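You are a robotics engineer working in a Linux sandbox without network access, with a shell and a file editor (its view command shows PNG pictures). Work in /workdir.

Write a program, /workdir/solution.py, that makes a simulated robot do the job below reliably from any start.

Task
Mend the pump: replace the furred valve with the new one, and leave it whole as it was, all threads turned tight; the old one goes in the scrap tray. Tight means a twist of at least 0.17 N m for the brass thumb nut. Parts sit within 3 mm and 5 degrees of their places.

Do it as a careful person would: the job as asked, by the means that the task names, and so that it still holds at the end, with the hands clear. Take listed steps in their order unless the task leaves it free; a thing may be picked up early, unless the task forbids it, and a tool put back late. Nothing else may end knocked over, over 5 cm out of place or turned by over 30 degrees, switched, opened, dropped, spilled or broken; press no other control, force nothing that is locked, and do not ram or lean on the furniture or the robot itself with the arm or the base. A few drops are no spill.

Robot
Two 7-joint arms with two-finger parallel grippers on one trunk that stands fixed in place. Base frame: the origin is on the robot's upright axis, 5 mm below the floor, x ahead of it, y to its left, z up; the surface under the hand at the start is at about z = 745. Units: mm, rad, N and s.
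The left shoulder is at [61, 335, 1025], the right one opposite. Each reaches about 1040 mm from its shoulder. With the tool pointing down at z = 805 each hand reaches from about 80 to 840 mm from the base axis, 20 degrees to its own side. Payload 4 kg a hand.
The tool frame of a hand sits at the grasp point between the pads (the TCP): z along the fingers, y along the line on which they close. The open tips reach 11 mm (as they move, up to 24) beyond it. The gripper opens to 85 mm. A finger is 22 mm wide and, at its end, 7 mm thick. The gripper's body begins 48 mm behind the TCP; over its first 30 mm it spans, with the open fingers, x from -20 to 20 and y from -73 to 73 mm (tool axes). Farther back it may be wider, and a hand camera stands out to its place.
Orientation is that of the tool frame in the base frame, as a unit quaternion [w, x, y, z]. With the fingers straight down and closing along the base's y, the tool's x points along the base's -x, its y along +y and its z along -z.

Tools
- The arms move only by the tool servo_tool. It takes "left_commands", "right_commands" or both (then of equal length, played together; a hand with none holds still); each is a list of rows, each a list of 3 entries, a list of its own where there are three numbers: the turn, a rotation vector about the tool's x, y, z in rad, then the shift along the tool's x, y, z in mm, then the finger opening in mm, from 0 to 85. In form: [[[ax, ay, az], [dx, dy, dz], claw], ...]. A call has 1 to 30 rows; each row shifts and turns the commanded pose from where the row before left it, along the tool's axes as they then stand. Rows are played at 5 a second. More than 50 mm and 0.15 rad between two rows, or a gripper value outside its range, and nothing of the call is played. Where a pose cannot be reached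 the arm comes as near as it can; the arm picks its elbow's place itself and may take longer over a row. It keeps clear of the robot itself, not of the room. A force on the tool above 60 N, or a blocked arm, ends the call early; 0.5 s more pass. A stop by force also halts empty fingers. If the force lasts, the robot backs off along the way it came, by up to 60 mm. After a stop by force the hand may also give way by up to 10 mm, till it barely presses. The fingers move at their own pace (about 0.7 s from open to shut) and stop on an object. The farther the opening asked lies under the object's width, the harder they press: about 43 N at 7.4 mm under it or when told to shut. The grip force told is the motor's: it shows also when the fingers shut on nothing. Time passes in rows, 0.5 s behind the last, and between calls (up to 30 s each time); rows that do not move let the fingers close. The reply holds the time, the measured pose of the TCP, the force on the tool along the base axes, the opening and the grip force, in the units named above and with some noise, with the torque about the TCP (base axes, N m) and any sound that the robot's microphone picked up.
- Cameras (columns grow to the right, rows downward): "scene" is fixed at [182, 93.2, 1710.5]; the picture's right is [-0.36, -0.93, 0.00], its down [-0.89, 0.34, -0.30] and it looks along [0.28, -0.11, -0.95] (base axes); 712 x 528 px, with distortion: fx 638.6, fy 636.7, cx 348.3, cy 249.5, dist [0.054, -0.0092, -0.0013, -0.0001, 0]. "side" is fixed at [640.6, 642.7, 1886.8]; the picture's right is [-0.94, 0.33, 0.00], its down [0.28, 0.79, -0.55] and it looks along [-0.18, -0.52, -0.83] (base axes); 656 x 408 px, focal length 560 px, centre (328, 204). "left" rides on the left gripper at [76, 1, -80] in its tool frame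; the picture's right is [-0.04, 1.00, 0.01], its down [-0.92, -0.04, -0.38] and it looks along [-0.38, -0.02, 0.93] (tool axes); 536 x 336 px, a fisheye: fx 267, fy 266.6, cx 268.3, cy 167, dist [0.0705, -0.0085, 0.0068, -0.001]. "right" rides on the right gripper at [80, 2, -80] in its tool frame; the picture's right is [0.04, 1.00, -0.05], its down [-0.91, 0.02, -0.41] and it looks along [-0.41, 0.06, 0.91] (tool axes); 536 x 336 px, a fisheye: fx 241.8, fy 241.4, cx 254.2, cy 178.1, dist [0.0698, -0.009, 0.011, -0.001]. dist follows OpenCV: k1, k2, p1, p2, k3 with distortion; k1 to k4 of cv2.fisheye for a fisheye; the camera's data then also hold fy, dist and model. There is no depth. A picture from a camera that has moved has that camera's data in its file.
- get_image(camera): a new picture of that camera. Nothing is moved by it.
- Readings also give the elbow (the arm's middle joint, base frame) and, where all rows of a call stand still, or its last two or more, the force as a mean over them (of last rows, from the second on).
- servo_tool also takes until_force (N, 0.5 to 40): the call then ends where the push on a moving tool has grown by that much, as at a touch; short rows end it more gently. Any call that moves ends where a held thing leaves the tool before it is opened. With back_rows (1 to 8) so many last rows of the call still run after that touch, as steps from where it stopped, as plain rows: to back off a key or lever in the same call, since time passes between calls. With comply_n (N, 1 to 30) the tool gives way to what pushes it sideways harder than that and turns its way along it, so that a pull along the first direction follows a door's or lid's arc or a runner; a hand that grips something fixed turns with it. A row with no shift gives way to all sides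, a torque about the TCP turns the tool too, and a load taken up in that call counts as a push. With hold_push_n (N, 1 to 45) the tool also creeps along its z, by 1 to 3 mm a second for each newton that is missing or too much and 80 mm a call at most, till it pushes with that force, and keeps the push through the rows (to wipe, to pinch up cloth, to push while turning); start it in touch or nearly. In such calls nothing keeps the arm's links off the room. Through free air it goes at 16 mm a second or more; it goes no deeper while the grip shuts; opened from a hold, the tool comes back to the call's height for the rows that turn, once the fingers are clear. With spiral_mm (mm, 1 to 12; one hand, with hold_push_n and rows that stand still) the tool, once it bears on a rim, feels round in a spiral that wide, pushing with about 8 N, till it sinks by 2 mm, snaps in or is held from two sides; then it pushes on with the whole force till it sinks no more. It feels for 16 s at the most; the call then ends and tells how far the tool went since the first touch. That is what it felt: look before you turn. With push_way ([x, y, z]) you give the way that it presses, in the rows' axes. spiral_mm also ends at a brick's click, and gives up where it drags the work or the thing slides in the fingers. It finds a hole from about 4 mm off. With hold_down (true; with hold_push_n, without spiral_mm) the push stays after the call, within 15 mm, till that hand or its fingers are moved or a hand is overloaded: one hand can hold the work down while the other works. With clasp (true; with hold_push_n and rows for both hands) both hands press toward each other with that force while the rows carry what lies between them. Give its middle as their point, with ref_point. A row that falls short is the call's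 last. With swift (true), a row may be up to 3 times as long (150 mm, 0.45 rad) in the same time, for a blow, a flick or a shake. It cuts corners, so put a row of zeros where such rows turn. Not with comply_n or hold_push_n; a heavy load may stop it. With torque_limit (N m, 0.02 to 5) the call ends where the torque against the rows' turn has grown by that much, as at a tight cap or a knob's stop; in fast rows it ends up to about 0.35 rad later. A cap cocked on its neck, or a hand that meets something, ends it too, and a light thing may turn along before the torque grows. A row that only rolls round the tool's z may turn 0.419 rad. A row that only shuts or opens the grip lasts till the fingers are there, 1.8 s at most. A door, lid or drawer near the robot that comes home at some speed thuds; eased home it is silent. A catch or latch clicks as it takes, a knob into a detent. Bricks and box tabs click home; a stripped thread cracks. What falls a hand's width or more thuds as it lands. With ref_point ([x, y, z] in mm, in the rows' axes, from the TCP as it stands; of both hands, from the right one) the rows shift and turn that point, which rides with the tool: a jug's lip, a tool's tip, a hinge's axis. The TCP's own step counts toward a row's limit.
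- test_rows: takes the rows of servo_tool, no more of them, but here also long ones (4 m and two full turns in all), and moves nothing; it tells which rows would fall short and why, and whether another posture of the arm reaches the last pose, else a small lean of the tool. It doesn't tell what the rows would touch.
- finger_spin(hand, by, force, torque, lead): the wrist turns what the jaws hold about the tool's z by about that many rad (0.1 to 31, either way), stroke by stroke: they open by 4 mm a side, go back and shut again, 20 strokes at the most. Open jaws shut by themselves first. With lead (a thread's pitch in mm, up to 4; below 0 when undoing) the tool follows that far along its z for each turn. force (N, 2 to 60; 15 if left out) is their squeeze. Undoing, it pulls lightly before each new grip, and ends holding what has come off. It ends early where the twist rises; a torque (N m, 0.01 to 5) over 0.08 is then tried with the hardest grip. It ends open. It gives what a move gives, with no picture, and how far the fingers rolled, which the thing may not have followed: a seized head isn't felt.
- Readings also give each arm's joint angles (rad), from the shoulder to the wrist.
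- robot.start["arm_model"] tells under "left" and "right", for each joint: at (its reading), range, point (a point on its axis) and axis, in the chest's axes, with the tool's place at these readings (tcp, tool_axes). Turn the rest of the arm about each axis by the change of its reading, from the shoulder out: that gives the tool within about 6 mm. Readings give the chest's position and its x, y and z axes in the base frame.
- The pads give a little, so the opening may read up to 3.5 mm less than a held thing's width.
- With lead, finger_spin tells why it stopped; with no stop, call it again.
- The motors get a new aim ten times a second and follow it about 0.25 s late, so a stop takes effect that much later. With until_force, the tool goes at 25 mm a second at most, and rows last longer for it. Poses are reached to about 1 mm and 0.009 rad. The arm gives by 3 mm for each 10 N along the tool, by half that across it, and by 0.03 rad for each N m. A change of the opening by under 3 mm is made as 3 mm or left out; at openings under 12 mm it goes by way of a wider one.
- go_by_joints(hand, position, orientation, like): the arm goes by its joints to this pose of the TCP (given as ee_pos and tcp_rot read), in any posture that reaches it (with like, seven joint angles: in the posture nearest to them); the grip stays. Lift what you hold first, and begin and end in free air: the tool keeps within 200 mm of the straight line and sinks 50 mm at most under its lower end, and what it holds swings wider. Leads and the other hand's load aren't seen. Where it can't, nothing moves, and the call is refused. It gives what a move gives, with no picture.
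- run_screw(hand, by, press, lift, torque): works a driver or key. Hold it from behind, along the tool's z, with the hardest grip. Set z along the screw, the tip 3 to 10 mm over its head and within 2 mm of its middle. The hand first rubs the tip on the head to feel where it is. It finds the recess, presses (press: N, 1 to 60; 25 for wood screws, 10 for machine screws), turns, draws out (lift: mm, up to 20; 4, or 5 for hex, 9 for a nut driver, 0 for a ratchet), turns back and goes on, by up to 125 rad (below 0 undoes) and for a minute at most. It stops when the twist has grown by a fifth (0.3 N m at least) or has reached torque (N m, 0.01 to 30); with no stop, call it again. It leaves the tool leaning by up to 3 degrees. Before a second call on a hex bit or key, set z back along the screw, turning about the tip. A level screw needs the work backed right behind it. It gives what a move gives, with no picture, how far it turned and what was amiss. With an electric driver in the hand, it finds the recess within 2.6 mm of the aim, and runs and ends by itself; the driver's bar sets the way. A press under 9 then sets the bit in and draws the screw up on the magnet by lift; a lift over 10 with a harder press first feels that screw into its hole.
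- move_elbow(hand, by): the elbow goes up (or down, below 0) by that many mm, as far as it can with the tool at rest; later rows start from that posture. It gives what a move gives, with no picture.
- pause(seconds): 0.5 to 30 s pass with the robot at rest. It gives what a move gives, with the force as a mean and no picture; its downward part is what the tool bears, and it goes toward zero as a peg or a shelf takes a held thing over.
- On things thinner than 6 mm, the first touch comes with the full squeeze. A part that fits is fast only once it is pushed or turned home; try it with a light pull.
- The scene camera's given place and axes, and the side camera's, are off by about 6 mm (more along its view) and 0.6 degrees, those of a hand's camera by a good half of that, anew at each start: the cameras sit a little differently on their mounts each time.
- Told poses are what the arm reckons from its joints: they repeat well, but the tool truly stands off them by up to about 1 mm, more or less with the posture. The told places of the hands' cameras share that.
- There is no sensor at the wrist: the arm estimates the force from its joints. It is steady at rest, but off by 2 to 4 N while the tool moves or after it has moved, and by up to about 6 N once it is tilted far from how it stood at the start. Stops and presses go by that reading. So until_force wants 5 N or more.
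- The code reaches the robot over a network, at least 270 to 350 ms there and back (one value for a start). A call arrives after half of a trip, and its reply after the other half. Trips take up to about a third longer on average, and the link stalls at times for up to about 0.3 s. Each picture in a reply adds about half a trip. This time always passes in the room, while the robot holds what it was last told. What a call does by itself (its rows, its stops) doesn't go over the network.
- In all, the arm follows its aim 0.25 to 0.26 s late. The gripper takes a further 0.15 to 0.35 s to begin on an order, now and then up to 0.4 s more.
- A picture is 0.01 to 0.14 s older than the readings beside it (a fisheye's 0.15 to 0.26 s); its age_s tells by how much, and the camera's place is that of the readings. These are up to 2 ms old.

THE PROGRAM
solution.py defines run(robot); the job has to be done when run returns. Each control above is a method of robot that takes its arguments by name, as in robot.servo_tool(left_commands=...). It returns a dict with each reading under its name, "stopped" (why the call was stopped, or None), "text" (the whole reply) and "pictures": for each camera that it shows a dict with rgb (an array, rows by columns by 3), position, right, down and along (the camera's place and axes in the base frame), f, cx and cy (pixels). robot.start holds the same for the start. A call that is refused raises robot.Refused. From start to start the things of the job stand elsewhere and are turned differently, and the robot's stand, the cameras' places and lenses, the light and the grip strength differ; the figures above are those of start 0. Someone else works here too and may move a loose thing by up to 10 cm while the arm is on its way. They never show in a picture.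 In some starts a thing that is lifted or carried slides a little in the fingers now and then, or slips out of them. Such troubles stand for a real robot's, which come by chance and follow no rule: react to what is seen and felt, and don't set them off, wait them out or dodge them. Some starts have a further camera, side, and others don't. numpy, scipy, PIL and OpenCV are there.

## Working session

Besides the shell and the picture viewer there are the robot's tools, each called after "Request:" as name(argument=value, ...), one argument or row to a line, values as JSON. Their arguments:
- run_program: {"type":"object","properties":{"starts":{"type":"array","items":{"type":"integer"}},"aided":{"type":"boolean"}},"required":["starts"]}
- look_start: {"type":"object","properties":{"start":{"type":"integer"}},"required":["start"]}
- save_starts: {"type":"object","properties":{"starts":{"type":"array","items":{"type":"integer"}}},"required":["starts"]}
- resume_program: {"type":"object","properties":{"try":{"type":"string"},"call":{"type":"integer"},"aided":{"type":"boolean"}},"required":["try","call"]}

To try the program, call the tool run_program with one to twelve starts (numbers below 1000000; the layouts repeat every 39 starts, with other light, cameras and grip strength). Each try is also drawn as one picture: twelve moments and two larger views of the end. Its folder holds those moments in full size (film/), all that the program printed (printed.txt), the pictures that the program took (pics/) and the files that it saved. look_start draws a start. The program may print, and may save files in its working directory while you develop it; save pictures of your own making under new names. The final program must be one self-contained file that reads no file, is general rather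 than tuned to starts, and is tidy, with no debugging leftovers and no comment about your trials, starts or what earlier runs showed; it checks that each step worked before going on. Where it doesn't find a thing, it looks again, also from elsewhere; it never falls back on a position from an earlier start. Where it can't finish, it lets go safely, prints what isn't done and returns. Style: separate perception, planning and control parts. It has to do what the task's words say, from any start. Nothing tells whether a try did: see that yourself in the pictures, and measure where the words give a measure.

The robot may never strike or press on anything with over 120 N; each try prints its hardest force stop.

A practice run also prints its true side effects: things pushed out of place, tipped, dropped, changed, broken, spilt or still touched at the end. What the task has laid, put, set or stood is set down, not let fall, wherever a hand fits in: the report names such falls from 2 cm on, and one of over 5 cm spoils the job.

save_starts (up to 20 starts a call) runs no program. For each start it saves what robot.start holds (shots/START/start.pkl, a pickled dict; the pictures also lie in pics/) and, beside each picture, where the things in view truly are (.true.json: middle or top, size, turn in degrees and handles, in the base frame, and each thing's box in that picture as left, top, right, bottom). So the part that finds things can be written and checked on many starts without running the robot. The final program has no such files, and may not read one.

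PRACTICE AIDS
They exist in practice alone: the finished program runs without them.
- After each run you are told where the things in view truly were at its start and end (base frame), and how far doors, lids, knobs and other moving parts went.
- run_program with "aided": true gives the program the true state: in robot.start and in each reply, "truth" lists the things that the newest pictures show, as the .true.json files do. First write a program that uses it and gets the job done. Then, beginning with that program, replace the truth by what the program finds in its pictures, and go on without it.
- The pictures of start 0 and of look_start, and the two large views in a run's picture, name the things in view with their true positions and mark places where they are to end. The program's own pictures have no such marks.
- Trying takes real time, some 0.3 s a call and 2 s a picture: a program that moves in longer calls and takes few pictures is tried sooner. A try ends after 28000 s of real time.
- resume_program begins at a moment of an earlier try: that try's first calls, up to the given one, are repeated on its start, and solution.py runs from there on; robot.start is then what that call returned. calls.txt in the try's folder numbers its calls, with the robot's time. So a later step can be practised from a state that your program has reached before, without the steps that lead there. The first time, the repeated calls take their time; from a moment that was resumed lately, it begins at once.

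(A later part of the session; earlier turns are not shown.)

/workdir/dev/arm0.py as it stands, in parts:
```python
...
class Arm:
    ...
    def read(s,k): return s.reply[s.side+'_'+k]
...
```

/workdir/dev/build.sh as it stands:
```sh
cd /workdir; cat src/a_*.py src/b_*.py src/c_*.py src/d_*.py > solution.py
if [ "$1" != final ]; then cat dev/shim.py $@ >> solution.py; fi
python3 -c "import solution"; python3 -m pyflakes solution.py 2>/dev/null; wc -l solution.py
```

Request:
run_program(
  starts=[27319,27321,27322,27323,27324,27325,27328,27329],
)

```text
start 27319: the program ran to its end; ended at 1136 s after 377 calls; force stops 0; side effects: none; picture: runs/041_start27319/film.png
truly, at the start (base frame, mm): valve middle [404.0, -8.0, 749.0], turned -1.0 degrees; pump head middle [468.0, -162.0, 852.0], turned -104.0 degrees; brass thumb nut middle [507.0, -172.0, 851.0], turned -58.0 degrees; brass thumb nut middle [439.0, -116.0, 851.0], turned -138.0 degrees; brass thumb nut middle [421.0, -190.0, 851.0], turned -95.0 degrees; pump scrap top [573.0, -195.0, 741.0], turned -128.0 degrees; spacer tube middle [347.0, -434.0, 787.0], turned -118.0 degrees; spacer tube middle [323.0, -479.0, 787.0], turned -118.0 degrees; scrap tray middle [573.0, -195.0, 749.0], turned -128.0 degrees; spacer tube middle [299.0, -524.0, 787.0], turned -118.0 degrees; spacer holder middle [323.0, -479.0, 751.0], turned -118.0 degrees
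truly, at the end (base frame, mm): valve middle [459.0, -160.0, 835.0], turned 16.0 degrees; pump head middle [469.0, -162.0, 852.0], turned -104.0 degrees; brass thumb nut middle [507.0, -172.0, 850.0], turned -59.0 degrees; brass thumb nut middle [439.0, -116.0, 850.0], turned 34.0 degrees; brass thumb nut middle [421.0, -190.0, 850.0], turned 173.0 degrees; furred valve middle [574.0, -196.0, 753.0], turned -134.0 degrees; pump scrap top [573.0, -195.0, 741.0], turned -128.0 degrees; spacer tube middle [299.0, -524.0, 787.0], turned -118.0 degrees; spacer tube middle [323.0, -479.0, 787.0], turned -118.0 degrees; spacer tube middle [347.0, -434.0, 787.0], turned -118.0 degrees; vent dome middle [484.0, -476.0, 758.0], turned -67.0 degrees; vent base middle [416.0, -723.0, 786.0], turned -49.0 degrees; spacer holder middle [323.0, -479.0, 751.0], turned -118.0 degrees; sealing washer middle [246.0, -643.0, 741.0], turned -60.0 degrees; leaflet middle [637.0, -782.0, 860.0], turned -98.0 degrees; sealing washer middle [203.0, -541.0, 741.0], turned -99.0 degrees
The pump is mended.
real 1324 s, clock 1136, calls 377

start 27321: the program ran to its end; ended at 1224 s after 412 calls; force stops 0; side effects: none; picture: runs/041_start27321/film.png
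truly, at the start (base frame, mm): valve middle [316.0, -3.0, 746.0], turned -86.0 degrees; pump head middle [449.0, 99.0, 849.0], turned -79.0 degrees; brass thumb nut middle [488.0, 107.0, 848.0], turned -79.0 degrees; brass thumb nut middle [403.0, 130.0, 848.0], turned -79.0 degrees; brass thumb nut middle [418.0, 54.0, 848.0], turned 120.0 degrees; pump scrap top [322.0, 122.0, 738.0], turned -148.0 degrees; spacer tube middle [404.0, -183.0, 781.0], turned -52.0 degrees; spacer tube middle [434.0, -222.0, 781.0], turned -52.0 degrees; spacer tube middle [464.0, -260.0, 781.0], turned -52.0 degrees; vent dome middle [572.0, -174.0, 753.0], turned -48.0 degrees; spacer holder middle [434.0, -222.0, 746.0], turned -52.0 degrees; sealing washer middle [346.0, -289.0, 738.0], turned -98.0 degrees; scrap tray middle [322.0, 122.0, 746.0], turned -148.0 degrees
truly, at the end (base frame, mm): valve middle [441.0, 98.0, 833.0], turned -79.0 degrees; pump head middle [449.0, 100.0, 849.0], turned -79.0 degrees; brass thumb nut middle [488.0, 107.0, 848.0], turned 128.0 degrees; brass thumb nut middle [403.0, 130.0, 848.0], turned 154.0 degrees; brass thumb nut middle [418.0, 54.0, 848.0], turned -19.0 degrees; furred valve middle [323.0, 122.0, 749.0], turned -159.0 degrees; pump scrap top [322.0, 122.0, 738.0], turned -148.0 degrees; thumb nut middle [464.0, -491.0, 741.0], turned -129.0 degrees; sealing washer middle [419.0, -406.0, 738.0], turned -37.0 degrees; fan wheel middle [570.0, -714.0, 744.0], turned -79.0 degrees; white plug middle [623.0, 555.0, 740.0], turned -79.0 degrees; vent base middle [614.0, -448.0, 782.0], turned -55.0 degrees; red plug middle [637.0, 486.0, 740.0], turned -79.0 degrees; sealing washer middle [356.0, -362.0, 738.0], turned -104.0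 degrees; spacer tube middle [464.0, -260.0, 781.0], turned -52.0 degrees; fly screen middle [732.0, -652.0, 768.0], turned -59.0 degrees
Setback: the thumb nut slipped out of the fingers.
The pump is mended.
real 1429 s, clock 1224, calls 412

start 27322: the program ran to its end; ended at 1155 s after 392 calls; force stops 0; side effects: none; picture: runs/041_start27322/film.png
truly, at the start (base frame, mm): valve middle [437.0, 292.0, 761.0], turned -170.0 degrees; pump head middle [472.0, 106.0, 867.0], turned -87.0 degrees; brass thumb nut middle [512.0, 108.0, 866.0], turned -130.0 degrees; brass thumb nut middle [430.0, 143.0, 865.0], turned -87.0 degrees; brass thumb nut middle [434.0, 65.0, 866.0], turned -17.0 degrees; pump scrap top [453.0, -53.0, 752.0], turned -84.0 degrees; spacer tube middle [417.0, -215.0, 801.0], turned -86.0 degrees; spacer tube middle [421.0, -269.0, 801.0], turned -86.0 degrees; scrap tray middle [453.0, -53.0, 760.0], turned -84.0 degrees; spacer tube middle [424.0, -323.0, 801.0], turned -86.0 degrees; spacer holder middle [421.0, -269.0, 763.0], turned -86.0 degrees; sealing washer middle [350.0, -241.0, 753.0], turned -85.0 degrees; vent dome middle [619.0, -246.0, 767.0], turned -104.0 degrees; sealing washer middle [322.0, -357.0, 753.0], turned -48.0 degrees; sealing washer middle [366.0, -395.0, 753.0], turned -109.0 degrees
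truly, at the end (base frame, mm): valve middle [463.0, 106.0, 850.0], turned -147.0 degrees; pump head middle [472.0, 106.0, 867.0], turned -87.0 degrees; brass thumb nut middle [512.0, 108.0, 865.0], turned 44.0 degrees; brass thumb nut middle [430.0, 143.0, 865.0], turned -23.0 degrees; brass thumb nut middle [434.0, 65.0, 865.0], turned 116.0 degrees; furred valve middle [454.0, -53.0, 764.0], turned -87.0 degrees; pump scrap top [453.0, -53.0, 752.0], turned -84.0 degrees; fly screen middle [582.0, -634.0, 782.0], turned -117.0 degrees; fan wheel middle [481.0, -715.0, 758.0], turned -87.0 degrees; thumb nut middle [337.0, -435.0, 756.0], turned -78.0 degrees; vent base middle [591.0, -460.0, 797.0], turned -116.0 degrees; sealing washer middle [366.0, -395.0, 753.0], turned -109.0 degrees; spacer tube middle [424.0, -323.0, 801.0], turned -86.0 degrees; sealing washer middle [322.0, -357.0, 753.0], turned -48.0 degrees; spacer tube middle [421.0, -269.0, 801.0], turned -86.0 degrees; white plug middle [707.0, 534.0, 755.0], turned -87.0 degrees
high grip
The pump is mended.
real 1327 s, clock 1154, calls 392

start 27323: the program ran to its end; ended at 1250 s after 402 calls; force stops 0; side effects: none; picture: runs/041_start27323/film.png
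truly, at the start (base frame, mm): valve middle [389.0, -12.0, 755.0], turned -95.0 degrees; pump head middle [506.0, -22.0, 858.0], turned -57.0 degrees; brass thumb nut middle [539.0, 0.0, 856.0], turned -57.0 degrees; brass thumb nut middle [452.0, -11.0, 856.0], turned -57.0 degrees; brass thumb nut middle [494.0, -75.0, 858.0], turned -15.0 degrees; pump scrap top [594.0, 97.0, 747.0], turned -92.0 degrees; spacer tube middle [638.0, -335.0, 788.0], turned -35.0 degrees; spacer tube middle [676.0, -362.0, 788.0], turned -35.0 degrees; sealing washer middle [600.0, -409.0, 747.0], turned -24.0 degrees; spacer holder middle [676.0, -362.0, 755.0], turned -35.0 degrees; spacer tube middle [714.0, -388.0, 788.0], turned -35.0 degrees; vent dome middle [731.0, -233.0, 763.0], turned 10.0 degrees; scrap tray middle [594.0, 97.0, 755.0], turned -92.0 degrees; sealing washer middle [664.0, -470.0, 747.0], turned -72.0 degrees; red plug middle [533.0, 408.0, 749.0], turned -57.0 degrees; sealing washer middle [641.0, -520.0, 747.0], turned -38.0 degrees
truly, at the end (base frame, mm): valve middle [498.0, -26.0, 841.0], turned -117.0 degrees; pump head middle [506.0, -21.0, 858.0], turned -57.0 degrees; brass thumb nut middle [539.0, 0.0, 856.0], turned -78.0 degrees; brass thumb nut middle [452.0, -11.0, 856.0], turned -174.0 degrees; brass thumb nut middle [494.0, -75.0, 856.0], turned 85.0 degrees; furred valve middle [598.0, 97.0, 759.0], turned -57.0 degrees; pump scrap top [594.0, 97.0, 747.0], turned -92.0 degrees; white plug middle [494.0, 467.0, 749.0], turned -57.0 degrees; red plug middle [533.0, 408.0, 749.0], turned -57.0 degrees; sealing washer middle [641.0, -520.0, 747.0], turned -38.0 degrees; sealing washer middle [600.0, -409.0, 747.0], turned -24.0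 degrees; sealing washer middle [664.0, -470.0, 747.0], turned -72.0 degrees; spacer tube middle [638.0, -335.0, 788.0], turned -35.0 degrees; spacer tube middle [676.0, -362.0, 788.0], turned -35.0 degrees; spacer tube middle [714.0, -388.0, 788.0], turned -35.0 degrees
The pump is mended.
real 1381 s, clock 1250, calls 402

start 27324: the program ran to its end; ended at 1219 s after 414 calls; force stops 0; side effects: none; picture: runs/041_start27324/film.png
truly, at the start (base frame, mm): valve middle [390.0, 17.0, 750.0], turned -105.0 degrees; pump head middle [472.0, -4.0, 852.0], turned -99.0 degrees; brass thumb nut middle [510.0, -10.0, 852.0], turned 80.0 degrees; brass thumb nut middle [439.0, 40.0, 851.0], turned -99.0 degrees; brass thumb nut middle [427.0, -36.0, 851.0], turned -99.0 degrees; pump scrap top [593.0, 2.0, 742.0], turned 150.0 degrees; spacer tube middle [312.0, -261.0, 786.0], turned -73.0 degrees; spacer tube middle [327.0, -309.0, 786.0], turned -73.0 degrees; spacer tube middle [341.0, -356.0, 786.0], turned -73.0 degrees; vent dome middle [551.0, -377.0, 759.0], turned -20.0 degrees; spacer holder middle [327.0, -309.0, 751.0], turned -73.0 degrees; scrap tray middle [593.0, 2.0, 750.0], turned 150.0 degrees; leaflet middle [805.0, -86.0, 871.0], turned -94.0 degrees; sealing washer middle [287.0, -400.0, 742.0], turned -64.0 degrees; sealing washer middle [242.0, -365.0, 742.0], turned -62.0 degrees
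truly, at the end (base frame, mm): valve middle [463.0, -3.0, 836.0], turned -99.0 degrees; pump head middle [472.0, -5.0, 852.0], turned -99.0 degrees; brass thumb nut middle [510.0, -10.0, 851.0], turned 78.0 degrees; brass thumb nut middle [439.0, 40.0, 851.0], turned 33.0 degrees; brass thumb nut middle [427.0, -36.0, 851.0], turned 39.0 degrees; furred valve middle [592.0, 3.0, 753.0], turned -69.0 degrees; pump scrap top [593.0, 2.0, 742.0], turned 150.0 degrees; vent base middle [379.0, -568.0, 786.0], turned -54.0 degrees; spacer tube middle [341.0, -356.0, 786.0], turned -73.0 degrees; fly screen middle [493.0, -806.0, 772.0], turned -138.0 degrees; sealing washer middle [257.0, -501.0, 742.0], turned -144.0 degrees; thumb nut middle [223.0, -546.0, 745.0], turned -93.0 degrees; vent dome middle [551.0, -377.0, 759.0], turned -20.0 degrees; sealing washer middle [287.0, -400.0, 742.0], turned -64.0 degrees; leaflet middle [749.0, -624.0, 871.0], turned -99.0 degrees; spacer tube middle [327.0, -309.0, 786.0], turned -73.0 degrees
Setback: the thumb nut slipped out of the fingers.
high grip
Setback: the thumb nut slipped out of the fingers.
The pump is mended.
real 1399 s, clock 1219, calls 414

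start 27325: the program ran to its end; ended at 1092 s after 376 calls; force stops 0; side effects: none; picture: runs/041_start27325/film.png
truly, at the start (base frame, mm): valve middle [528.0, 55.0, 742.0], turned -21.0 degrees; pump head middle [483.0, -78.0, 845.0], turned -96.0 degrees; brass thumb nut middle [522.0, -82.0, 844.0], turned -96.0 degrees; brass thumb nut middle [447.0, -36.0, 844.0], turned -177.0 degrees; brass thumb nut middle [440.0, -112.0, 844.0], turned -96.0 degrees; pump scrap top [595.0, -89.0, 734.0], turned -107.0 degrees; spacer tube middle [355.0, -425.0, 776.0], turned -67.0 degrees; spacer tube middle [374.0, -469.0, 776.0], turned -67.0 degrees; vent dome middle [511.0, -460.0, 751.0], turned -106.0 degrees; spacer tube middle [393.0, -513.0, 776.0], turned -67.0 degrees; sealing washer middle [291.0, -376.0, 734.0], turned -87.0 degrees; spacer holder middle [374.0, -469.0, 743.0], turned -67.0 degrees; scrap tray middle [595.0, -89.0, 742.0], turned -107.0 degrees; leaflet middle [779.0, -184.0, 873.0], turned -95.0 degrees; sealing washer middle [324.0, -519.0, 734.0], turned -72.0 degrees; sealing washer middle [275.0, -500.0, 734.0], turned -142.0 degrees
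truly, at the end (base frame, mm): valve middle [474.0, -77.0, 829.0], turned -36.0 degrees; pump head middle [483.0, -78.0, 845.0], turned -96.0 degrees; brass thumb nut middle [522.0, -82.0, 844.0], turned 81.0 degrees; brass thumb nut middle [447.0, -36.0, 844.0], turned 58.0 degrees; brass thumb nut middle [440.0, -112.0, 844.0], turned 163.0 degrees; furred valve middle [597.0, -87.0, 745.0], turned -116.0 degrees; pump scrap top [595.0, -89.0, 734.0], turned -107.0 degrees; spacer tube middle [393.0, -513.0, 776.0], turned -67.0 degrees; spacer tube middle [374.0, -469.0, 776.0], turned -67.0 degrees; spacer tube middle [355.0, -425.0, 776.0], turned -67.0 degrees; vent base middle [467.0, -685.0, 779.0], turned -64.0 degrees; thumb nut middle [316.0, -571.0, 738.0], turned -139.0 degrees; vent dome middle [511.0, -460.0, 751.0], turned -106.0 degrees; spacer holder middle [374.0, -469.0, 743.0], turned -67.0 degrees; sealing washer middle [324.0, -519.0, 734.0], turned -72.0 degrees; sealing washer middle [275.0, -500.0, 734.0], turned -142.0 degrees
high grip
The pump is mended.
real 1346 s, clock 1092, calls 376

start 27328: the program ran to its end; ended at 1229 s after 403 calls; force stops 0; side effects: none; picture: runs/041_start27328/film.png
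truly, at the start (base frame, mm): valve middle [519.0, 314.0, 751.0], turned -49.0 degrees; pump head middle [449.0, 150.0, 856.0], turned -77.0 degrees; brass thumb nut middle [488.0, 159.0, 855.0], turned -77.0 degrees; brass thumb nut middle [402.0, 179.0, 856.0], turned 48.0 degrees; brass thumb nut middle [419.0, 103.0, 855.0], turned 62.0 degrees; pump scrap top [482.0, 9.0, 743.0], turned -71.0 degrees; scrap tray middle [482.0, 9.0, 752.0], turned -71.0 degrees; spacer tube middle [444.0, -193.0, 790.0], turned -61.0 degrees; spacer tube middle [469.0, -238.0, 790.0], turned -61.0 degrees; sealing washer middle [366.0, -231.0, 743.0], turned -113.0 degrees; spacer holder middle [469.0, -238.0, 753.0], turned -61.0 degrees; spacer tube middle [494.0, -284.0, 790.0], turned -61.0 degrees; vent dome middle [618.0, -124.0, 760.0], turned -71.0 degrees; sealing washer middle [371.0, -308.0, 743.0], turned -25.0 degrees
truly, at the end (base frame, mm): valve middle [439.0, 148.0, 840.0], turned -77.0 degrees; pump head middle [449.0, 151.0, 856.0], turned -77.0 degrees; brass thumb nut middle [488.0, 159.0, 855.0], turned -109.0 degrees; brass thumb nut middle [402.0, 179.0, 855.0], turned 140.0 degrees; brass thumb nut middle [419.0, 103.0, 855.0], turned 109.0 degrees; furred valve middle [482.0, 7.0, 755.0], turned -77.0 degrees; pump scrap top [482.0, 9.0, 743.0], turned -71.0 degrees; thumb nut middle [414.0, -453.0, 747.0], turned -76.0 degrees; white plug middle [607.0, 612.0, 746.0], turned -77.0 degrees; fan wheel middle [600.0, -658.0, 750.0], turned -77.0 degrees; sealing washer middle [401.0, -398.0, 743.0], turned -61.0 degrees; red plug middle [622.0, 544.0, 746.0], turned -77.0 degrees; spacer tube middle [494.0, -284.0, 790.0], turned -61.0 degrees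; vent base middle [648.0, -411.0, 788.0], turned -54.0 degrees; sealing washer middle [371.0, -308.0, 743.0], turned -25.0 degrees; fly screen middle [756.0, -629.0, 778.0], turned -51.0 degrees
The pump is mended.
real 1352 s, clock 1229, calls 403

start 27329: the program ran to its end; ended at 1378 s after 495 calls; force stops 0; side effects: none; picture: runs/041_start27329/film.png
truly, at the start (base frame, mm): valve middle [451.0, 136.0, 741.0], turned -9.0 degrees; pump head middle [451.0, -69.0, 841.0], turned -82.0 degrees; brass thumb nut middle [489.0, -64.0, 840.0], turned -82.0 degrees; brass thumb nut middle [408.0, -37.0, 840.0], turned -82.0 degrees; brass thumb nut middle [418.0, -111.0, 841.0], turned -3.0 degrees; pump scrap top [555.0, -13.0, 734.0], turned 153.0 degrees; spacer tube middle [434.0, -317.0, 782.0], turned -89.0 degrees; scrap tray middle [555.0, -13.0, 742.0], turned 153.0 degrees; spacer tube middle [435.0, -371.0, 782.0], turned -89.0 degrees; spacer tube middle [436.0, -425.0, 782.0], turned -89.0 degrees; spacer holder middle [435.0, -371.0, 744.0], turned -89.0 degrees; red plug middle [660.0, 307.0, 736.0], turned -82.0 degrees; sealing washer middle [363.0, -427.0, 734.0], turned -100.0 degrees; white plug middle [651.0, 377.0, 736.0], turned -82.0 degrees
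truly, at the end (base frame, mm): valve middle [442.0, -70.0, 825.0], turned -22.0 degrees; pump head middle [451.0, -68.0, 841.0], turned -82.0 degrees; brass thumb nut middle [489.0, -64.0, 840.0], turned -104.0 degrees; brass thumb nut middle [408.0, -37.0, 840.0], turned 176.0 degrees; brass thumb nut middle [418.0, -111.0, 840.0], turned 72.0 degrees; furred valve middle [553.0, -13.0, 745.0], turned -82.0 degrees; pump scrap top [555.0, -13.0, 734.0], turned 153.0 degrees; spacer tube middle [436.0, -425.0, 782.0], turned -89.0 degrees; thumb nut middle [408.0, -658.0, 737.0], turned -39.0 degrees; sealing washer middle [369.0, -539.0, 734.0], turned -116.0 degrees; sealing washer middle [410.0, -496.0, 734.0], turned -54.0 degrees; spacer tube middle [435.0, -371.0, 782.0], turned -89.0 degrees; vent base middle [585.0, -577.0, 779.0], turned -68.0 degrees; sealing washer middle [363.0, -427.0, 734.0], turned -100.0 degrees; spacer tube middle [434.0, -317.0, 782.0], turned -89.0 degrees; spacer holder middle [435.0, -371.0, 744.0], turned -89.0 degrees
Setback: the fingers missed the new valve.
Setback: the thumb nut slipped out of the fingers.
Setback: the thumb nut lay upside down.
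The pump is mended.
real 1539 s, clock 1378, calls 495
```

```bash
cd /workdir && sh dev/build.sh final && wc -l solution.py && awk 'length>100' solution.py | head && python -c "import ast;ast.parse(open('solution.py').read());print('ok')" && sed -n 1,520p solution.py
```

```text
1910 solution.py
1910 solution.py
ok
"""Mend the pump: swap its furred valve for the new one and close it up again.

Lengths are in mm, angles in rad, places in the robot's base frame. A hand's
"tip" is the point midway between its finger ends. Its yaw is 0 when it points
down with its camera on the side of the robot; a tilt swings the wrist over to
the camera's side.
"""
import math
from dataclasses import dataclass, replace
from functools import partial
from typing import Callable, Optional

import cv2
import numpy as np
from scipy import ndimage
from scipy.optimize import least_squares
from scipy.spatial.transform import Rotation

UP = np.array([0.0, 0.0, 1.0])
TAU = 2 * math.pi


class Trouble(Exception):
    """A step did not work out."""


def rotation(vector):
    return Rotation.from_rotvec(vector).as_matrix()


def wrap(angle, period=TAU):
    return (angle + period / 2) % period - period / 2


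def heading(angle):
    """Level unit vector, or one for each angle."""
    return np.stack([np.cos(angle), np.sin(angle), np.zeros_like(angle)], -1)


def around(count):
    return np.arange(count) * TAU / count


def bearing(vector):
    return math.atan2(vector[1], vector[0])


def apart(a, b):
    """Distance as seen from above."""
    return np.linalg.norm(np.asarray(a)[..., :2] - np.asarray(b)[..., :2], axis=-1)


def at_height(point, z):
    return np.array([point[0], point[1], z], float)


# ---------------------------------------------------------------------------
# The things of the job, at their nominal size
# ---------------------------------------------------------------------------

ROUGH_BENCH = np.array([550.0, 0.0, 745.0])     # where the search begins

# Heights over the bench in the assembled pump.
SEAT_HEIGHT = 86.0
BODY_HEIGHT = 92.0
PLATE_HEIGHT = 105.3
THREAD_START = 111.6       # of the foot of a nut that has just caught
STUD_HEIGHT = 114.0
KNOB_HEIGHT = 136.2

BODY_RADIUS = 38.5
LUG_RADIUS = 12.0
BARB_REACH = 68.0
LUGS = 48.3 * heading(np.radians([0.0, 128.0, -128.0]))
THREAD_PITCH = 1.0

TRAY_SIZE = (99.0, 124.0)
TRAY_HEIGHT = 24.0
TRAY_FLOOR = 4.0


def brass_tone(rgb):
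    return np.minimum(rgb[..., 0], 1.3 * rgb[..., 1]) - rgb[..., 2]


def light_tone(rgb):
    return rgb[..., :2].mean(-1)


def blue_tone(rgb):
    return np.maximum(rgb[..., 2] - rgb[..., 0], 0)


def white_tone(rgb):
    """High on white, low on red, whatever the shade."""
    return 100 * np.minimum((rgb[..., 1] + 5) / (rgb[..., 0] + 5), 1)


@dataclass(frozen=True)
class Shape:
    """A loose part. It is known by round marks (holes or dots) on a level face."""
    name: str
    tone: Callable          # high on the face, low in a mark
    marks: np.ndarray       # their places, from the part's axis
    mark_radius: float
    rings: tuple            # the face shows at these distances from a mark
    face: float             # height of the face over the part's foot
    height: float
    radius: float
    grip_width: float
    grip_height: float      # of the finger tips over the foot
    symmetry: float         # it looks the same when turned by this
    least_score: float      # of a sighting that is worth a closer look
    least_yellow: float     # the share by which its green exceeds its blue, from any side

    def scaled(self, scale):
        lengths = ('marks', 'mark_radius', 'face', 'height', 'radius', 'grip_width', 'grip_height')
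        return replace(self, rings=tuple(scale * ring for ring in self.rings),
                       **{name: scale * getattr(self, name) for name in lengths})

    def by_rim(self):
        """The shape as it is gripped when it has toppled over."""
        width = 1.95 * self.radius
        return replace(self, height=width, grip_width=width, grip_height=0.0)

    def marks_at(self, foot, yaw):
        return foot + self.face * UP + self.marks @ rotation(yaw * UP).T


NUT = Shape('thumb nut', light_tone, np.zeros((1, 3)), mark_radius=2.8, rings=(6.0, 8.5),
            face=14.3, height=14.3, radius=12.0, grip_width=23.4, grip_height=2.0,
            symmetry=TAU / 12, least_score=0.35, least_yellow=0.15)
NUT_ON_STUD = replace(NUT, tone=brass_tone)
HEAD = Shape('pump head', blue_tone, LUGS, mark_radius=3.3, rings=(7.0,),
             face=13.3, height=44.2, radius=BARB_REACH, grip_width=26.8, grip_height=19.0,
             symmetry=TAU, least_score=0.2, least_yellow=-1.0)
NEW_VALVE = Shape('new valve', white_tone, 17.3 * heading(around(6) + TAU / 12), mark_radius=6.7,
                  rings=(8.6,), face=11.5, height=23.2, radius=27.0, grip_width=13.5,
                  grip_height=13.7, symmetry=TAU / 6, least_score=0.11, least_yellow=-0.1)
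OLD_VALVE = replace(NEW_VALVE, name='furred valve', tone=brass_tone, grip_height=14.2)


# ---------------------------------------------------------------------------
# Perception
# ---------------------------------------------------------------------------

RAY_SPREAD = 0.3
MOUNT_SPREAD = np.array([3.5] * 3 + [0.007] * 3)


class View:
    """A picture with its camera. `mount` corrects the camera's told place and axes."""

    def __init__(self, picture, mount=(0.0,) * 6, fingers=None):
        self.rgb = picture['rgb'].astype(np.float32)
        self.told_position = np.array(picture['position'], float)
        self.told_axes = np.column_stack([picture[k] for k in ('right', 'down', 'along')])
        self.focal = np.array([picture['f'], picture.get('fy', picture['f'])])
        self.centre = np.array([picture['cx'], picture['cy']]) - 0.5
        self.dist = np.array(picture.get('dist', np.zeros(5)), float)
        self.fisheye = picture.get('model') == 'fisheye'
        self.fingers = fingers      # tip, axes and opening of the hand that bears the camera
        self.remount(mount)

    def remount(self, mount):
        self.position = self.told_position + self.told_axes @ mount[:3]
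        self.axes = self.told_axes @ rotation(mount[3:])

    def project(self, points):
        x, y, z = np.moveaxis((points - self.position) @ self.axes, -1, 0)
        k = self.dist
        if self.fisheye:
            r = np.hypot(x, y) + 1e-9
            angle = np.arctan2(r, np.maximum(z, 0))
            gain = angle * np.polyval([*k[::-1], 1], angle ** 2) / r
            u, v = x * gain, y * gain
        else:
            x, y = x / np.maximum(z, 1), y / np.maximum(z, 1)
            x, y = np.clip(x, -2, 2), np.clip(y, -2, 2)
            r2 = np.minimum(x * x + y * y, 1.0)
            gain = np.polyval([k[4], k[1], k[0], 1], r2)
            u = x * gain + 2 * k[2] * x * y + k[3] * (r2 + 2 * x * x)
            v = y * gain + 2 * k[3] * x * y + k[2] * (r2 + 2 * y * y)
        return np.stack([u, v], -1) * self.focal + self.centre

    def sees(self, points):
        """Whether the points lie in the picture and not behind the camera's own fingers."""
        pixels = self.project(points)
        seen = np.all((pixels > 1) & (pixels < np.array(self.rgb.shape[1::-1]) - 2), -1)
        if self.fingers:
            tip, axes, opening = self.fingers
            eye, rays = (self.position - tip) @ axes, (points - self.position) @ axes
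            for side in (12.0, 0.0, -12.0):
                share = (side - eye[0]) / np.minimum(rays[..., 0], -1e-6)
                out = abs(eye[1] + share * rays[..., 1]) - opening / 2
                back = -(eye[2] + share * rays[..., 2])
                seen &= ~((share < 1) & (back > -1) & (out > -1) & (out < 14 + 1.2 * back))
        return seen

    def slide(self, point, z):
        """The point that is seen in the same direction, at another height."""
        ray = point - self.position
        return self.position + ray * (z - self.position[2]) / ray[..., 2:]


class Grid:
    """Square cells on a level plane."""

    def __init__(self, centre, half, cell):
        self.cell = cell
        steps = np.arange(-int(half / cell), int(half / cell) + 1) * cell
        x, y = np.meshgrid(steps, steps, indexing='ij')
        self.points = centre + np.stack([x, y, np.zeros_like(x)], -1)

    def blur(self, layer, sigma):
        return cv2.GaussianBlur(np.float32(layer), (0, 0), sigma / self.cell)

    def shifted(self, layer, offset):
        """For each cell, the layer's value at that offset from it."""
        move = np.float32([[1, 0, -offset[1] / self.cell], [0, 1, -offset[0] / self.cell]])
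        return cv2.warpAffine(np.float32(layer), move, layer.shape[1::-1])

    def gather(self, layer, offsets):
        return np.array([self.shifted(layer, offset) for offset in offsets])

    def value(self, layer, points):
        index = (np.atleast_2d(points) - self.points[0, 0])[:, :2] / self.cell
        return ndimage.map_coordinates(np.float32(layer), index.T, order=1, mode='nearest')

    def peaks(self, score, least, spacing):
        """Indices of the local maxima, best first."""
        size = 2 * int(spacing / self.cell) + 1
        top = (score >= least) & (score == ndimage.maximum_filter(score, size))
        return sorted(map(tuple, np.argwhere(top)), key=lambda index: -score[index])


class Plan(Grid):
    """A picture redrawn on a level plane, as if seen from straight above."""

    def __init__(self, view, centre, half, cell):
        super().__init__(centre, half, cell)
        pixels = np.float32(view.project(self.points))
        self.rgb = np.maximum(cv2.remap(view.rgb, pixels, None, cv2.INTER_CUBIC), 0)
        self.seen = view.sees(self.points)

    def excess(self, more, less):
        """By what share one colour channel exceeds another."""
        a, b = self.rgb[..., 'rgb'.index(more)], self.rgb[..., 'rgb'.index(less)]
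        return (a - b) / (a + b + 20)


class Ray:
    """The line of sight to a numbered point. It follows when its view is remounted."""

    def __init__(self, view, index, point):
        self.view, self.index = view, index
        direction = (point - view.position) @ view.axes
        self.direction = direction / np.linalg.norm(direction)

    def miss(self, point):
        return np.cross(self.view.axes @ self.direction, point - self.view.position)


@dataclass(eq=False)
class Pose:
    foot: np.ndarray        # the middle of the thing's underside
    yaw: float
    tilt: float = 0.0
    score: float = 0.0      # how clearly it was seen


def best_turns(plan, score_at, yaws, least, spacing, height):
    """Sightings where score_at(yaw), a layer, is best over place and yaw."""
    best = np.full(plan.seen.shape, -np.inf, np.float32)
    best_yaw = np.zeros_like(best)
    for yaw in yaws:
        score = score_at(yaw)
        best_yaw[score > best] = yaw
        best = np.maximum(best, score)
    return [Pose(plan.points[i] - height * UP, float(best_yaw[i]), score=float(best[i]))
            for i in plan.peaks(best, least, spacing)]


def mark_score(plan, shape):
    """Near 1 where a cell is the middle of one of the shape's marks."""
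    tone = plan.blur(shape.tone(plan.rgb), 0.7)
    face = plan.gather(tone, np.vstack([ring * heading(around(12)) for ring in shape.rings]))
    low = np.sort(face, 0)[1]
    score = (low - plan.blur(tone, 0.3 * shape.mark_radius)) / (abs(face.mean(0)) + 15)
    return np.clip(np.minimum(score, low / 25), 0, 1) * plan.seen


def brass_disc_score(plan, radius):
    """High where a cell is the middle of a disc of brass, which may glare white."""
    rgb, ways = plan.blur(plan.rgb, 0.7), radius * heading(around(12))
    face = np.median(plan.gather(rgb, 0.65 * ways[::3]), 0)
    steps = [np.linalg.norm(plan.gather(rgb, far * ways) - face, axis=-1) for far in (1.05, 1.25)]
    rim = np.sort(np.maximum(*steps), 0)[2] / (0.075 * np.linalg.norm(face, axis=-1) + 15)
    colour = np.maximum(brass_tone(face), face[..., 1] - 160) / 60
    return ndimage.maximum_filter(np.minimum(rim, colour), 3)


def find_pump(view, centre, half):
    """Sightings of the closed pump: a blue plate with two barbs and three brass nuts."""
    plate = Plan(view, centre + PLATE_HEIGHT * UP, half, 2.0)
    tops = Plan(view, centre + (PLATE_HEIGHT + NUT.face) * UP, half, 2.0)
    blue = plate.blur(np.clip((plate.excess('b', 'r') - 0.02) / 0.08, 0, 1), 2.5)
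    disc = plate.gather(blue, 0.8 * BODY_RADIUS * heading(around(16))).mean(0)
    brass = tops.blur(np.clip(brass_tone(tops.rgb) / 45, 0, 1), 4.0)
    holes = tops.blur(ndimage.maximum_filter(mark_score(tops, NUT_ON_STUD), 3), 2.0)
    nut = brass * (0.5 + np.minimum(2 * holes, 0.5))

    def score_at(yaw):
        barbs = plate.gather(blue, 0.8 * BARB_REACH * heading(yaw + np.radians([90, -90])))
        gaps = plate.gather(blue, 0.8 * BARB_REACH * heading(yaw + np.radians([45, -45, 180])))
        nuts = tops.gather(nut, LUGS @ rotation(yaw * UP).T)
        return disc * barbs.mean(0) * (1 - gaps.mean(0)) * nuts.mean(0)

    return best_turns(plate, score_at, around(72), 0.25, 40, PLATE_HEIGHT)


def find_parts(view, shape, centre, half):
    """Sightings of a loose part that stands upright at the height of `centre`."""
    plan = Plan(view, centre + shape.face * UP, half + shape.radius, 1.0)
    marks = mark_score(plan, shape)
    if len(shape.marks) == 1:
        score = np.minimum(marks, brass_disc_score(plan, shape.radius))
        return best_turns(plan, lambda yaw: score, [0.0], shape.least_score, 10, shape.face)
    marks = plan.blur(ndimage.maximum_filter(marks, 3), 1.0)
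    yaws = np.arange(0, shape.symmetry, 1.5 / np.linalg.norm(shape.marks[0]))

    def score_at(yaw):
        scores = plan.gather(marks, shape.marks @ rotation(yaw * UP).T)
        return (scores.sum(0) - scores.max(0)) / (len(scores) - 1)

    return best_turns(plan, score_at, yaws, shape.least_score, shape.radius, shape.face)


def contrast(plan, size):
    """How much each cell stands out from the ground round it, other than by a light shadow."""
    rgb = np.minimum(plan.blur(plan.rgb, 0.7), 255)
    rgb[~plan.seen] = np.median(rgb[plan.seen], 0) if plan.seen.any() else 0
    ground = cv2.medianBlur(np.uint8(rgb), 2 * int(size / plan.cell) + 1)
    change = np.log((rgb + 15) / (ground + 15.0))
    return np.ptp(change, -1) + np.maximum(change.min(-1), 0) - np.minimum(change.max(-1) + 0.3, 0)


def find_toppled(view, shape, centre, half):
    """Sightings of a nut or valve on its side or back: a lone lump as long as the part is wide."""
    plan = Plan(view, centre + 0.8 * shape.height * UP, half + 3 * shape.radius, 1.0)
    layer, yellow, poses = contrast(plan, 2.5 * shape.radius), plan.excess('g', 'b'), []
    for level in (0.1, 0.15, 0.22, 0.33, 0.5):
        labels = ndimage.label(ndimage.binary_fill_holes(layer > level))[0]
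        areas = np.bincount(labels.ravel()) * (plan.cell / shape.radius) ** 2
        for label in np.flatnonzero((areas > 0.8) & (areas < 5)):
            lump = labels == label
            points = plan.points[lump]
            middle = points.mean(0)
            yaw = bearing(np.linalg.eigh(np.cov(points[:, :2].T))[1][:, 0])
            short, long, _ = np.ptp(points @ rotation(yaw * UP), 0)
            fullness = min(1, len(points) * plan.cell ** 2 / (0.8 * short * long))
            ring = abs(apart(plan.points, middle) - 1.6 * shape.radius) < 2
            score = (fullness - 2 * abs(long / (2.05 * shape.radius) - 1)
                     - np.percentile(layer[ring], 70) / np.median(layer[lump]))
            if (score > 0.5 and apart(middle, centre) < half
                    and np.median(yellow[lump]) > shape.least_yellow):
                poses.append(Pose(at_height(middle, centre[2]), yaw, score=score))
    return poses


def agreed(sightings, within):
    """The places where sightings agree, those with most weight first, with their best sighting."""
    while sightings:
        group = max(([other for other in sightings if apart(pose.foot, other.foot) < within]
                     for pose in sightings), key=lambda poses: sum(pose.score for pose in poses))
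        sightings = [pose for pose in sightings if pose not in group]
        yield replace(max(group, key=lambda pose: pose.score),
                      foot=np.median([pose.foot for pose in group], 0))


def centre_mark(view, shape, guess, slack):
    """The exact middle of the mark within `slack` of the guess, or None."""
    plan = Plan(view, guess, slack + 1.3 * max(shape.rings), 0.4)
    score = mark_score(plan, shape) * (apart(plan.points, guess) <= slack)
    peaks = plan.peaks(score, 0.15, slack)
    if not peaks:
        return None
    tone, middle = shape.tone(plan.rgb), plan.points[peaks[0]]
    for _ in range(3):
        distance = apart(plan.points, middle)
        face = np.percentile(tone[abs(distance - shape.rings[0]) < 0.5], 25)
        core = np.median(tone[distance < 0.6 * shape.mark_radius])
        depth = (face - tone) / max(face - core, 1)
        weight = np.clip(2 * depth - 0.5, 0, 1) * (distance < shape.rings[0]) + 1e-9
        middle = np.tensordot(weight, plan.points) / weight.sum()
    spread = np.cov(plan.points[..., :2].reshape(-1, 2).T, aweights=weight.ravel())
    short, long = 2 * np.sqrt(np.linalg.eigvalsh(spread))
    whole = long - short < 0.9 and abs(short - shape.mark_radius) < 1.3
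    return middle if whole else None


def shows_collar(view, nut, foot):
    """Whether a nut is upside down, with the far edge of its narrower collar on top."""
    middle, shares = foot + nut.face * UP, np.linspace(0.7, 1.2, 51)
    ways = heading(bearing(middle - view.position) + np.linspace(-0.5, 0.5, 15))
    pixels = view.project(middle + nut.radius * shares[:, None, None] * ways)
    rgb = cv2.remap(view.rgb, np.float32(pixels), None, cv2.INTER_CUBIC)
    change = np.linalg.norm(ndimage.gaussian_filter1d(rgb, 3, axis=0, order=1), axis=-1)
    return np.median(shares[np.argmax(change, 0)]) < 0.9


def find_tray(view, centre, half):
    """Sightings of the red scrap tray; the yaw is that of its long side."""
    plan = Plan(view, centre + 0.8 * TRAY_HEIGHT * UP, half + TRAY_SIZE[1], 3.0)
    red = plan.excess('r', 'g') - 0.5 * abs(plan.excess('g', 'b'))
    red = np.clip((red - 0.1) / 0.08, 0, 1) * plan.seen
    offsets = Grid(np.zeros(3), 0.8 * TRAY_SIZE[1], plan.cell).points

    def score_at(yaw):
        out = np.max(abs(offsets @ rotation(yaw * UP))[..., :2] - np.flip(TRAY_SIZE) / 2, -1)
        inside, border = (out > -20) & (out < 0), (out > 0) & (out < 14)
        kernel = inside / inside.sum() - border / border.sum()
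        return cv2.filter2D(np.float32(red), -1, np.float32(kernel))

    return best_turns(plan, score_at, around(36) / 2, 0.6, 60, 0.8 * TRAY_HEIGHT)


def measure_marks(view, shape, foot, yaw, slack):
    """Rays to those marks of a part that show whole, near where they should be."""
    rays = []
    for index, guess in enumerate(shape.marks_at(foot, yaw)):
        point = centre_mark(view, shape, guess, slack) if view.sees(guess) else None
        if point is not None:
            rays.append(Ray(view, index, point))
    return rays


def misses(rays, points):
    """By how much each ray passes its point, softened so that a stray ray does little harm."""
    off = np.array([ray.miss(points[ray.index]) for ray in rays]) / RAY_SPREAD
    return (off / (1 + (off ** 2).sum(1, keepdims=True) / 4) ** 0.25).ravel()


def typical_miss(rays, points):
    return np.median([np.linalg.norm(ray.miss(points[ray.index])) for ray in rays])


def calibrate(rays, guess, felt):
    """A hand camera's mount, and the points that it saw from several poses.

    The guess may be far off as a whole, but has about the right shape.
    `felt` holds the heights of points that are known by touch, by their index.
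    """
    def residuals(x):
        for view in {ray.view for ray in rays}:
            view.remount(x[:6] * MOUNT_SPREAD)
        shifts = x[6:].reshape(-1, 3)
        points, warp = guess + shifts, (shifts - shifts.mean(0)).ravel()
        heights = [(points[index, 2] - z) / 0.2 for index, z in felt.items()]
        return np.concatenate([misses(rays, points), x[:6], x[6:] / 30, warp / 5, heights])

    x = least_squares(residuals, np.zeros(6 + guess.size)).x
    residuals(x)
    return x[:6] * MOUNT_SPREAD, guess + x[6:].reshape(-1, 3)


def fit_pose(rays, shape, guess, spread, pinned=(0.0, 0.0, 0.0)):
    """The pose of a part that suits the rays to its marks, and their typical miss.

    `spread` tells how far the guess may be off sideways and in height.
    `pinned` is an axis about which the part cannot have turned.
    """
    spreads = np.array([spread[0], spread[0], spread[1], 0.1, 0.1, 0.3])
    marks = shape.marks_at(np.zeros(3), guess.yaw) - shape.face * UP

    def points(x):
        step = x * spreads
        return guess.foot + shape.face * UP + step[:3] + marks @ rotation(step[3:]).T

    def residuals(x):
        return np.concatenate([misses(rays, points(x)), x, [(x * spreads)[3:] @ pinned / 0.01]])

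    x = least_squares(residuals, np.zeros(6)).x
    step = x * spreads
    pose = Pose(guess.foot + step[:3], guess.yaw + step[5], math.hypot(*step[3:5]))
    return pose, typical_miss(rays, points(x))


def fit_lugs(points):
    """Axis, yaw and size of the pump whose nuts are at these points."""
    model, seen = ((p - p.mean(0))[:, :2] @ [1, 1j] for p in (LUGS, points))
    factor = np.vdot(model, seen) / np.vdot(model, model)
    yaw, scale = float(np.angle(factor)), float(abs(factor))
    return (points - scale * LUGS @ rotation(yaw * UP).T).mean(0), yaw, scale


def behind_pump(view, points, foot):
    """Whether the pump may hide these points."""
    return np.any([apart(view.slide(points, foot[2] + height), foot) < radius for height, radius
                   in ((30, 42), (60, 45), (80, 66), (100, 74), (120, 66))], 0)


def largest_patch(mask):
    labels, count = ndimage.label(mask)
    return labels == 1 + np.argmax(np.bincount(labels.ravel())[1:]) if count else mask


class BenchMap(Grid):
    """Where the bench round the pump is bare."""

    HALF = 400.0
    MARGIN = 7.0    # by about this much it keeps off the edges of things

    def __init__(self, pump_foot):
        super().__init__(pump_foot, self.HALF, 2.0)
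        self.centre = pump_foot
        self.looks = np.zeros(self.points.shape[:2])
        self.bare_looks = np.zeros_like(self.looks)
        self.room = np.zeros_like(self.looks)       # how far bare bench reaches round each cell
        self.outline = np.zeros_like(self.looks)    # the bare bench with the small things on it
```

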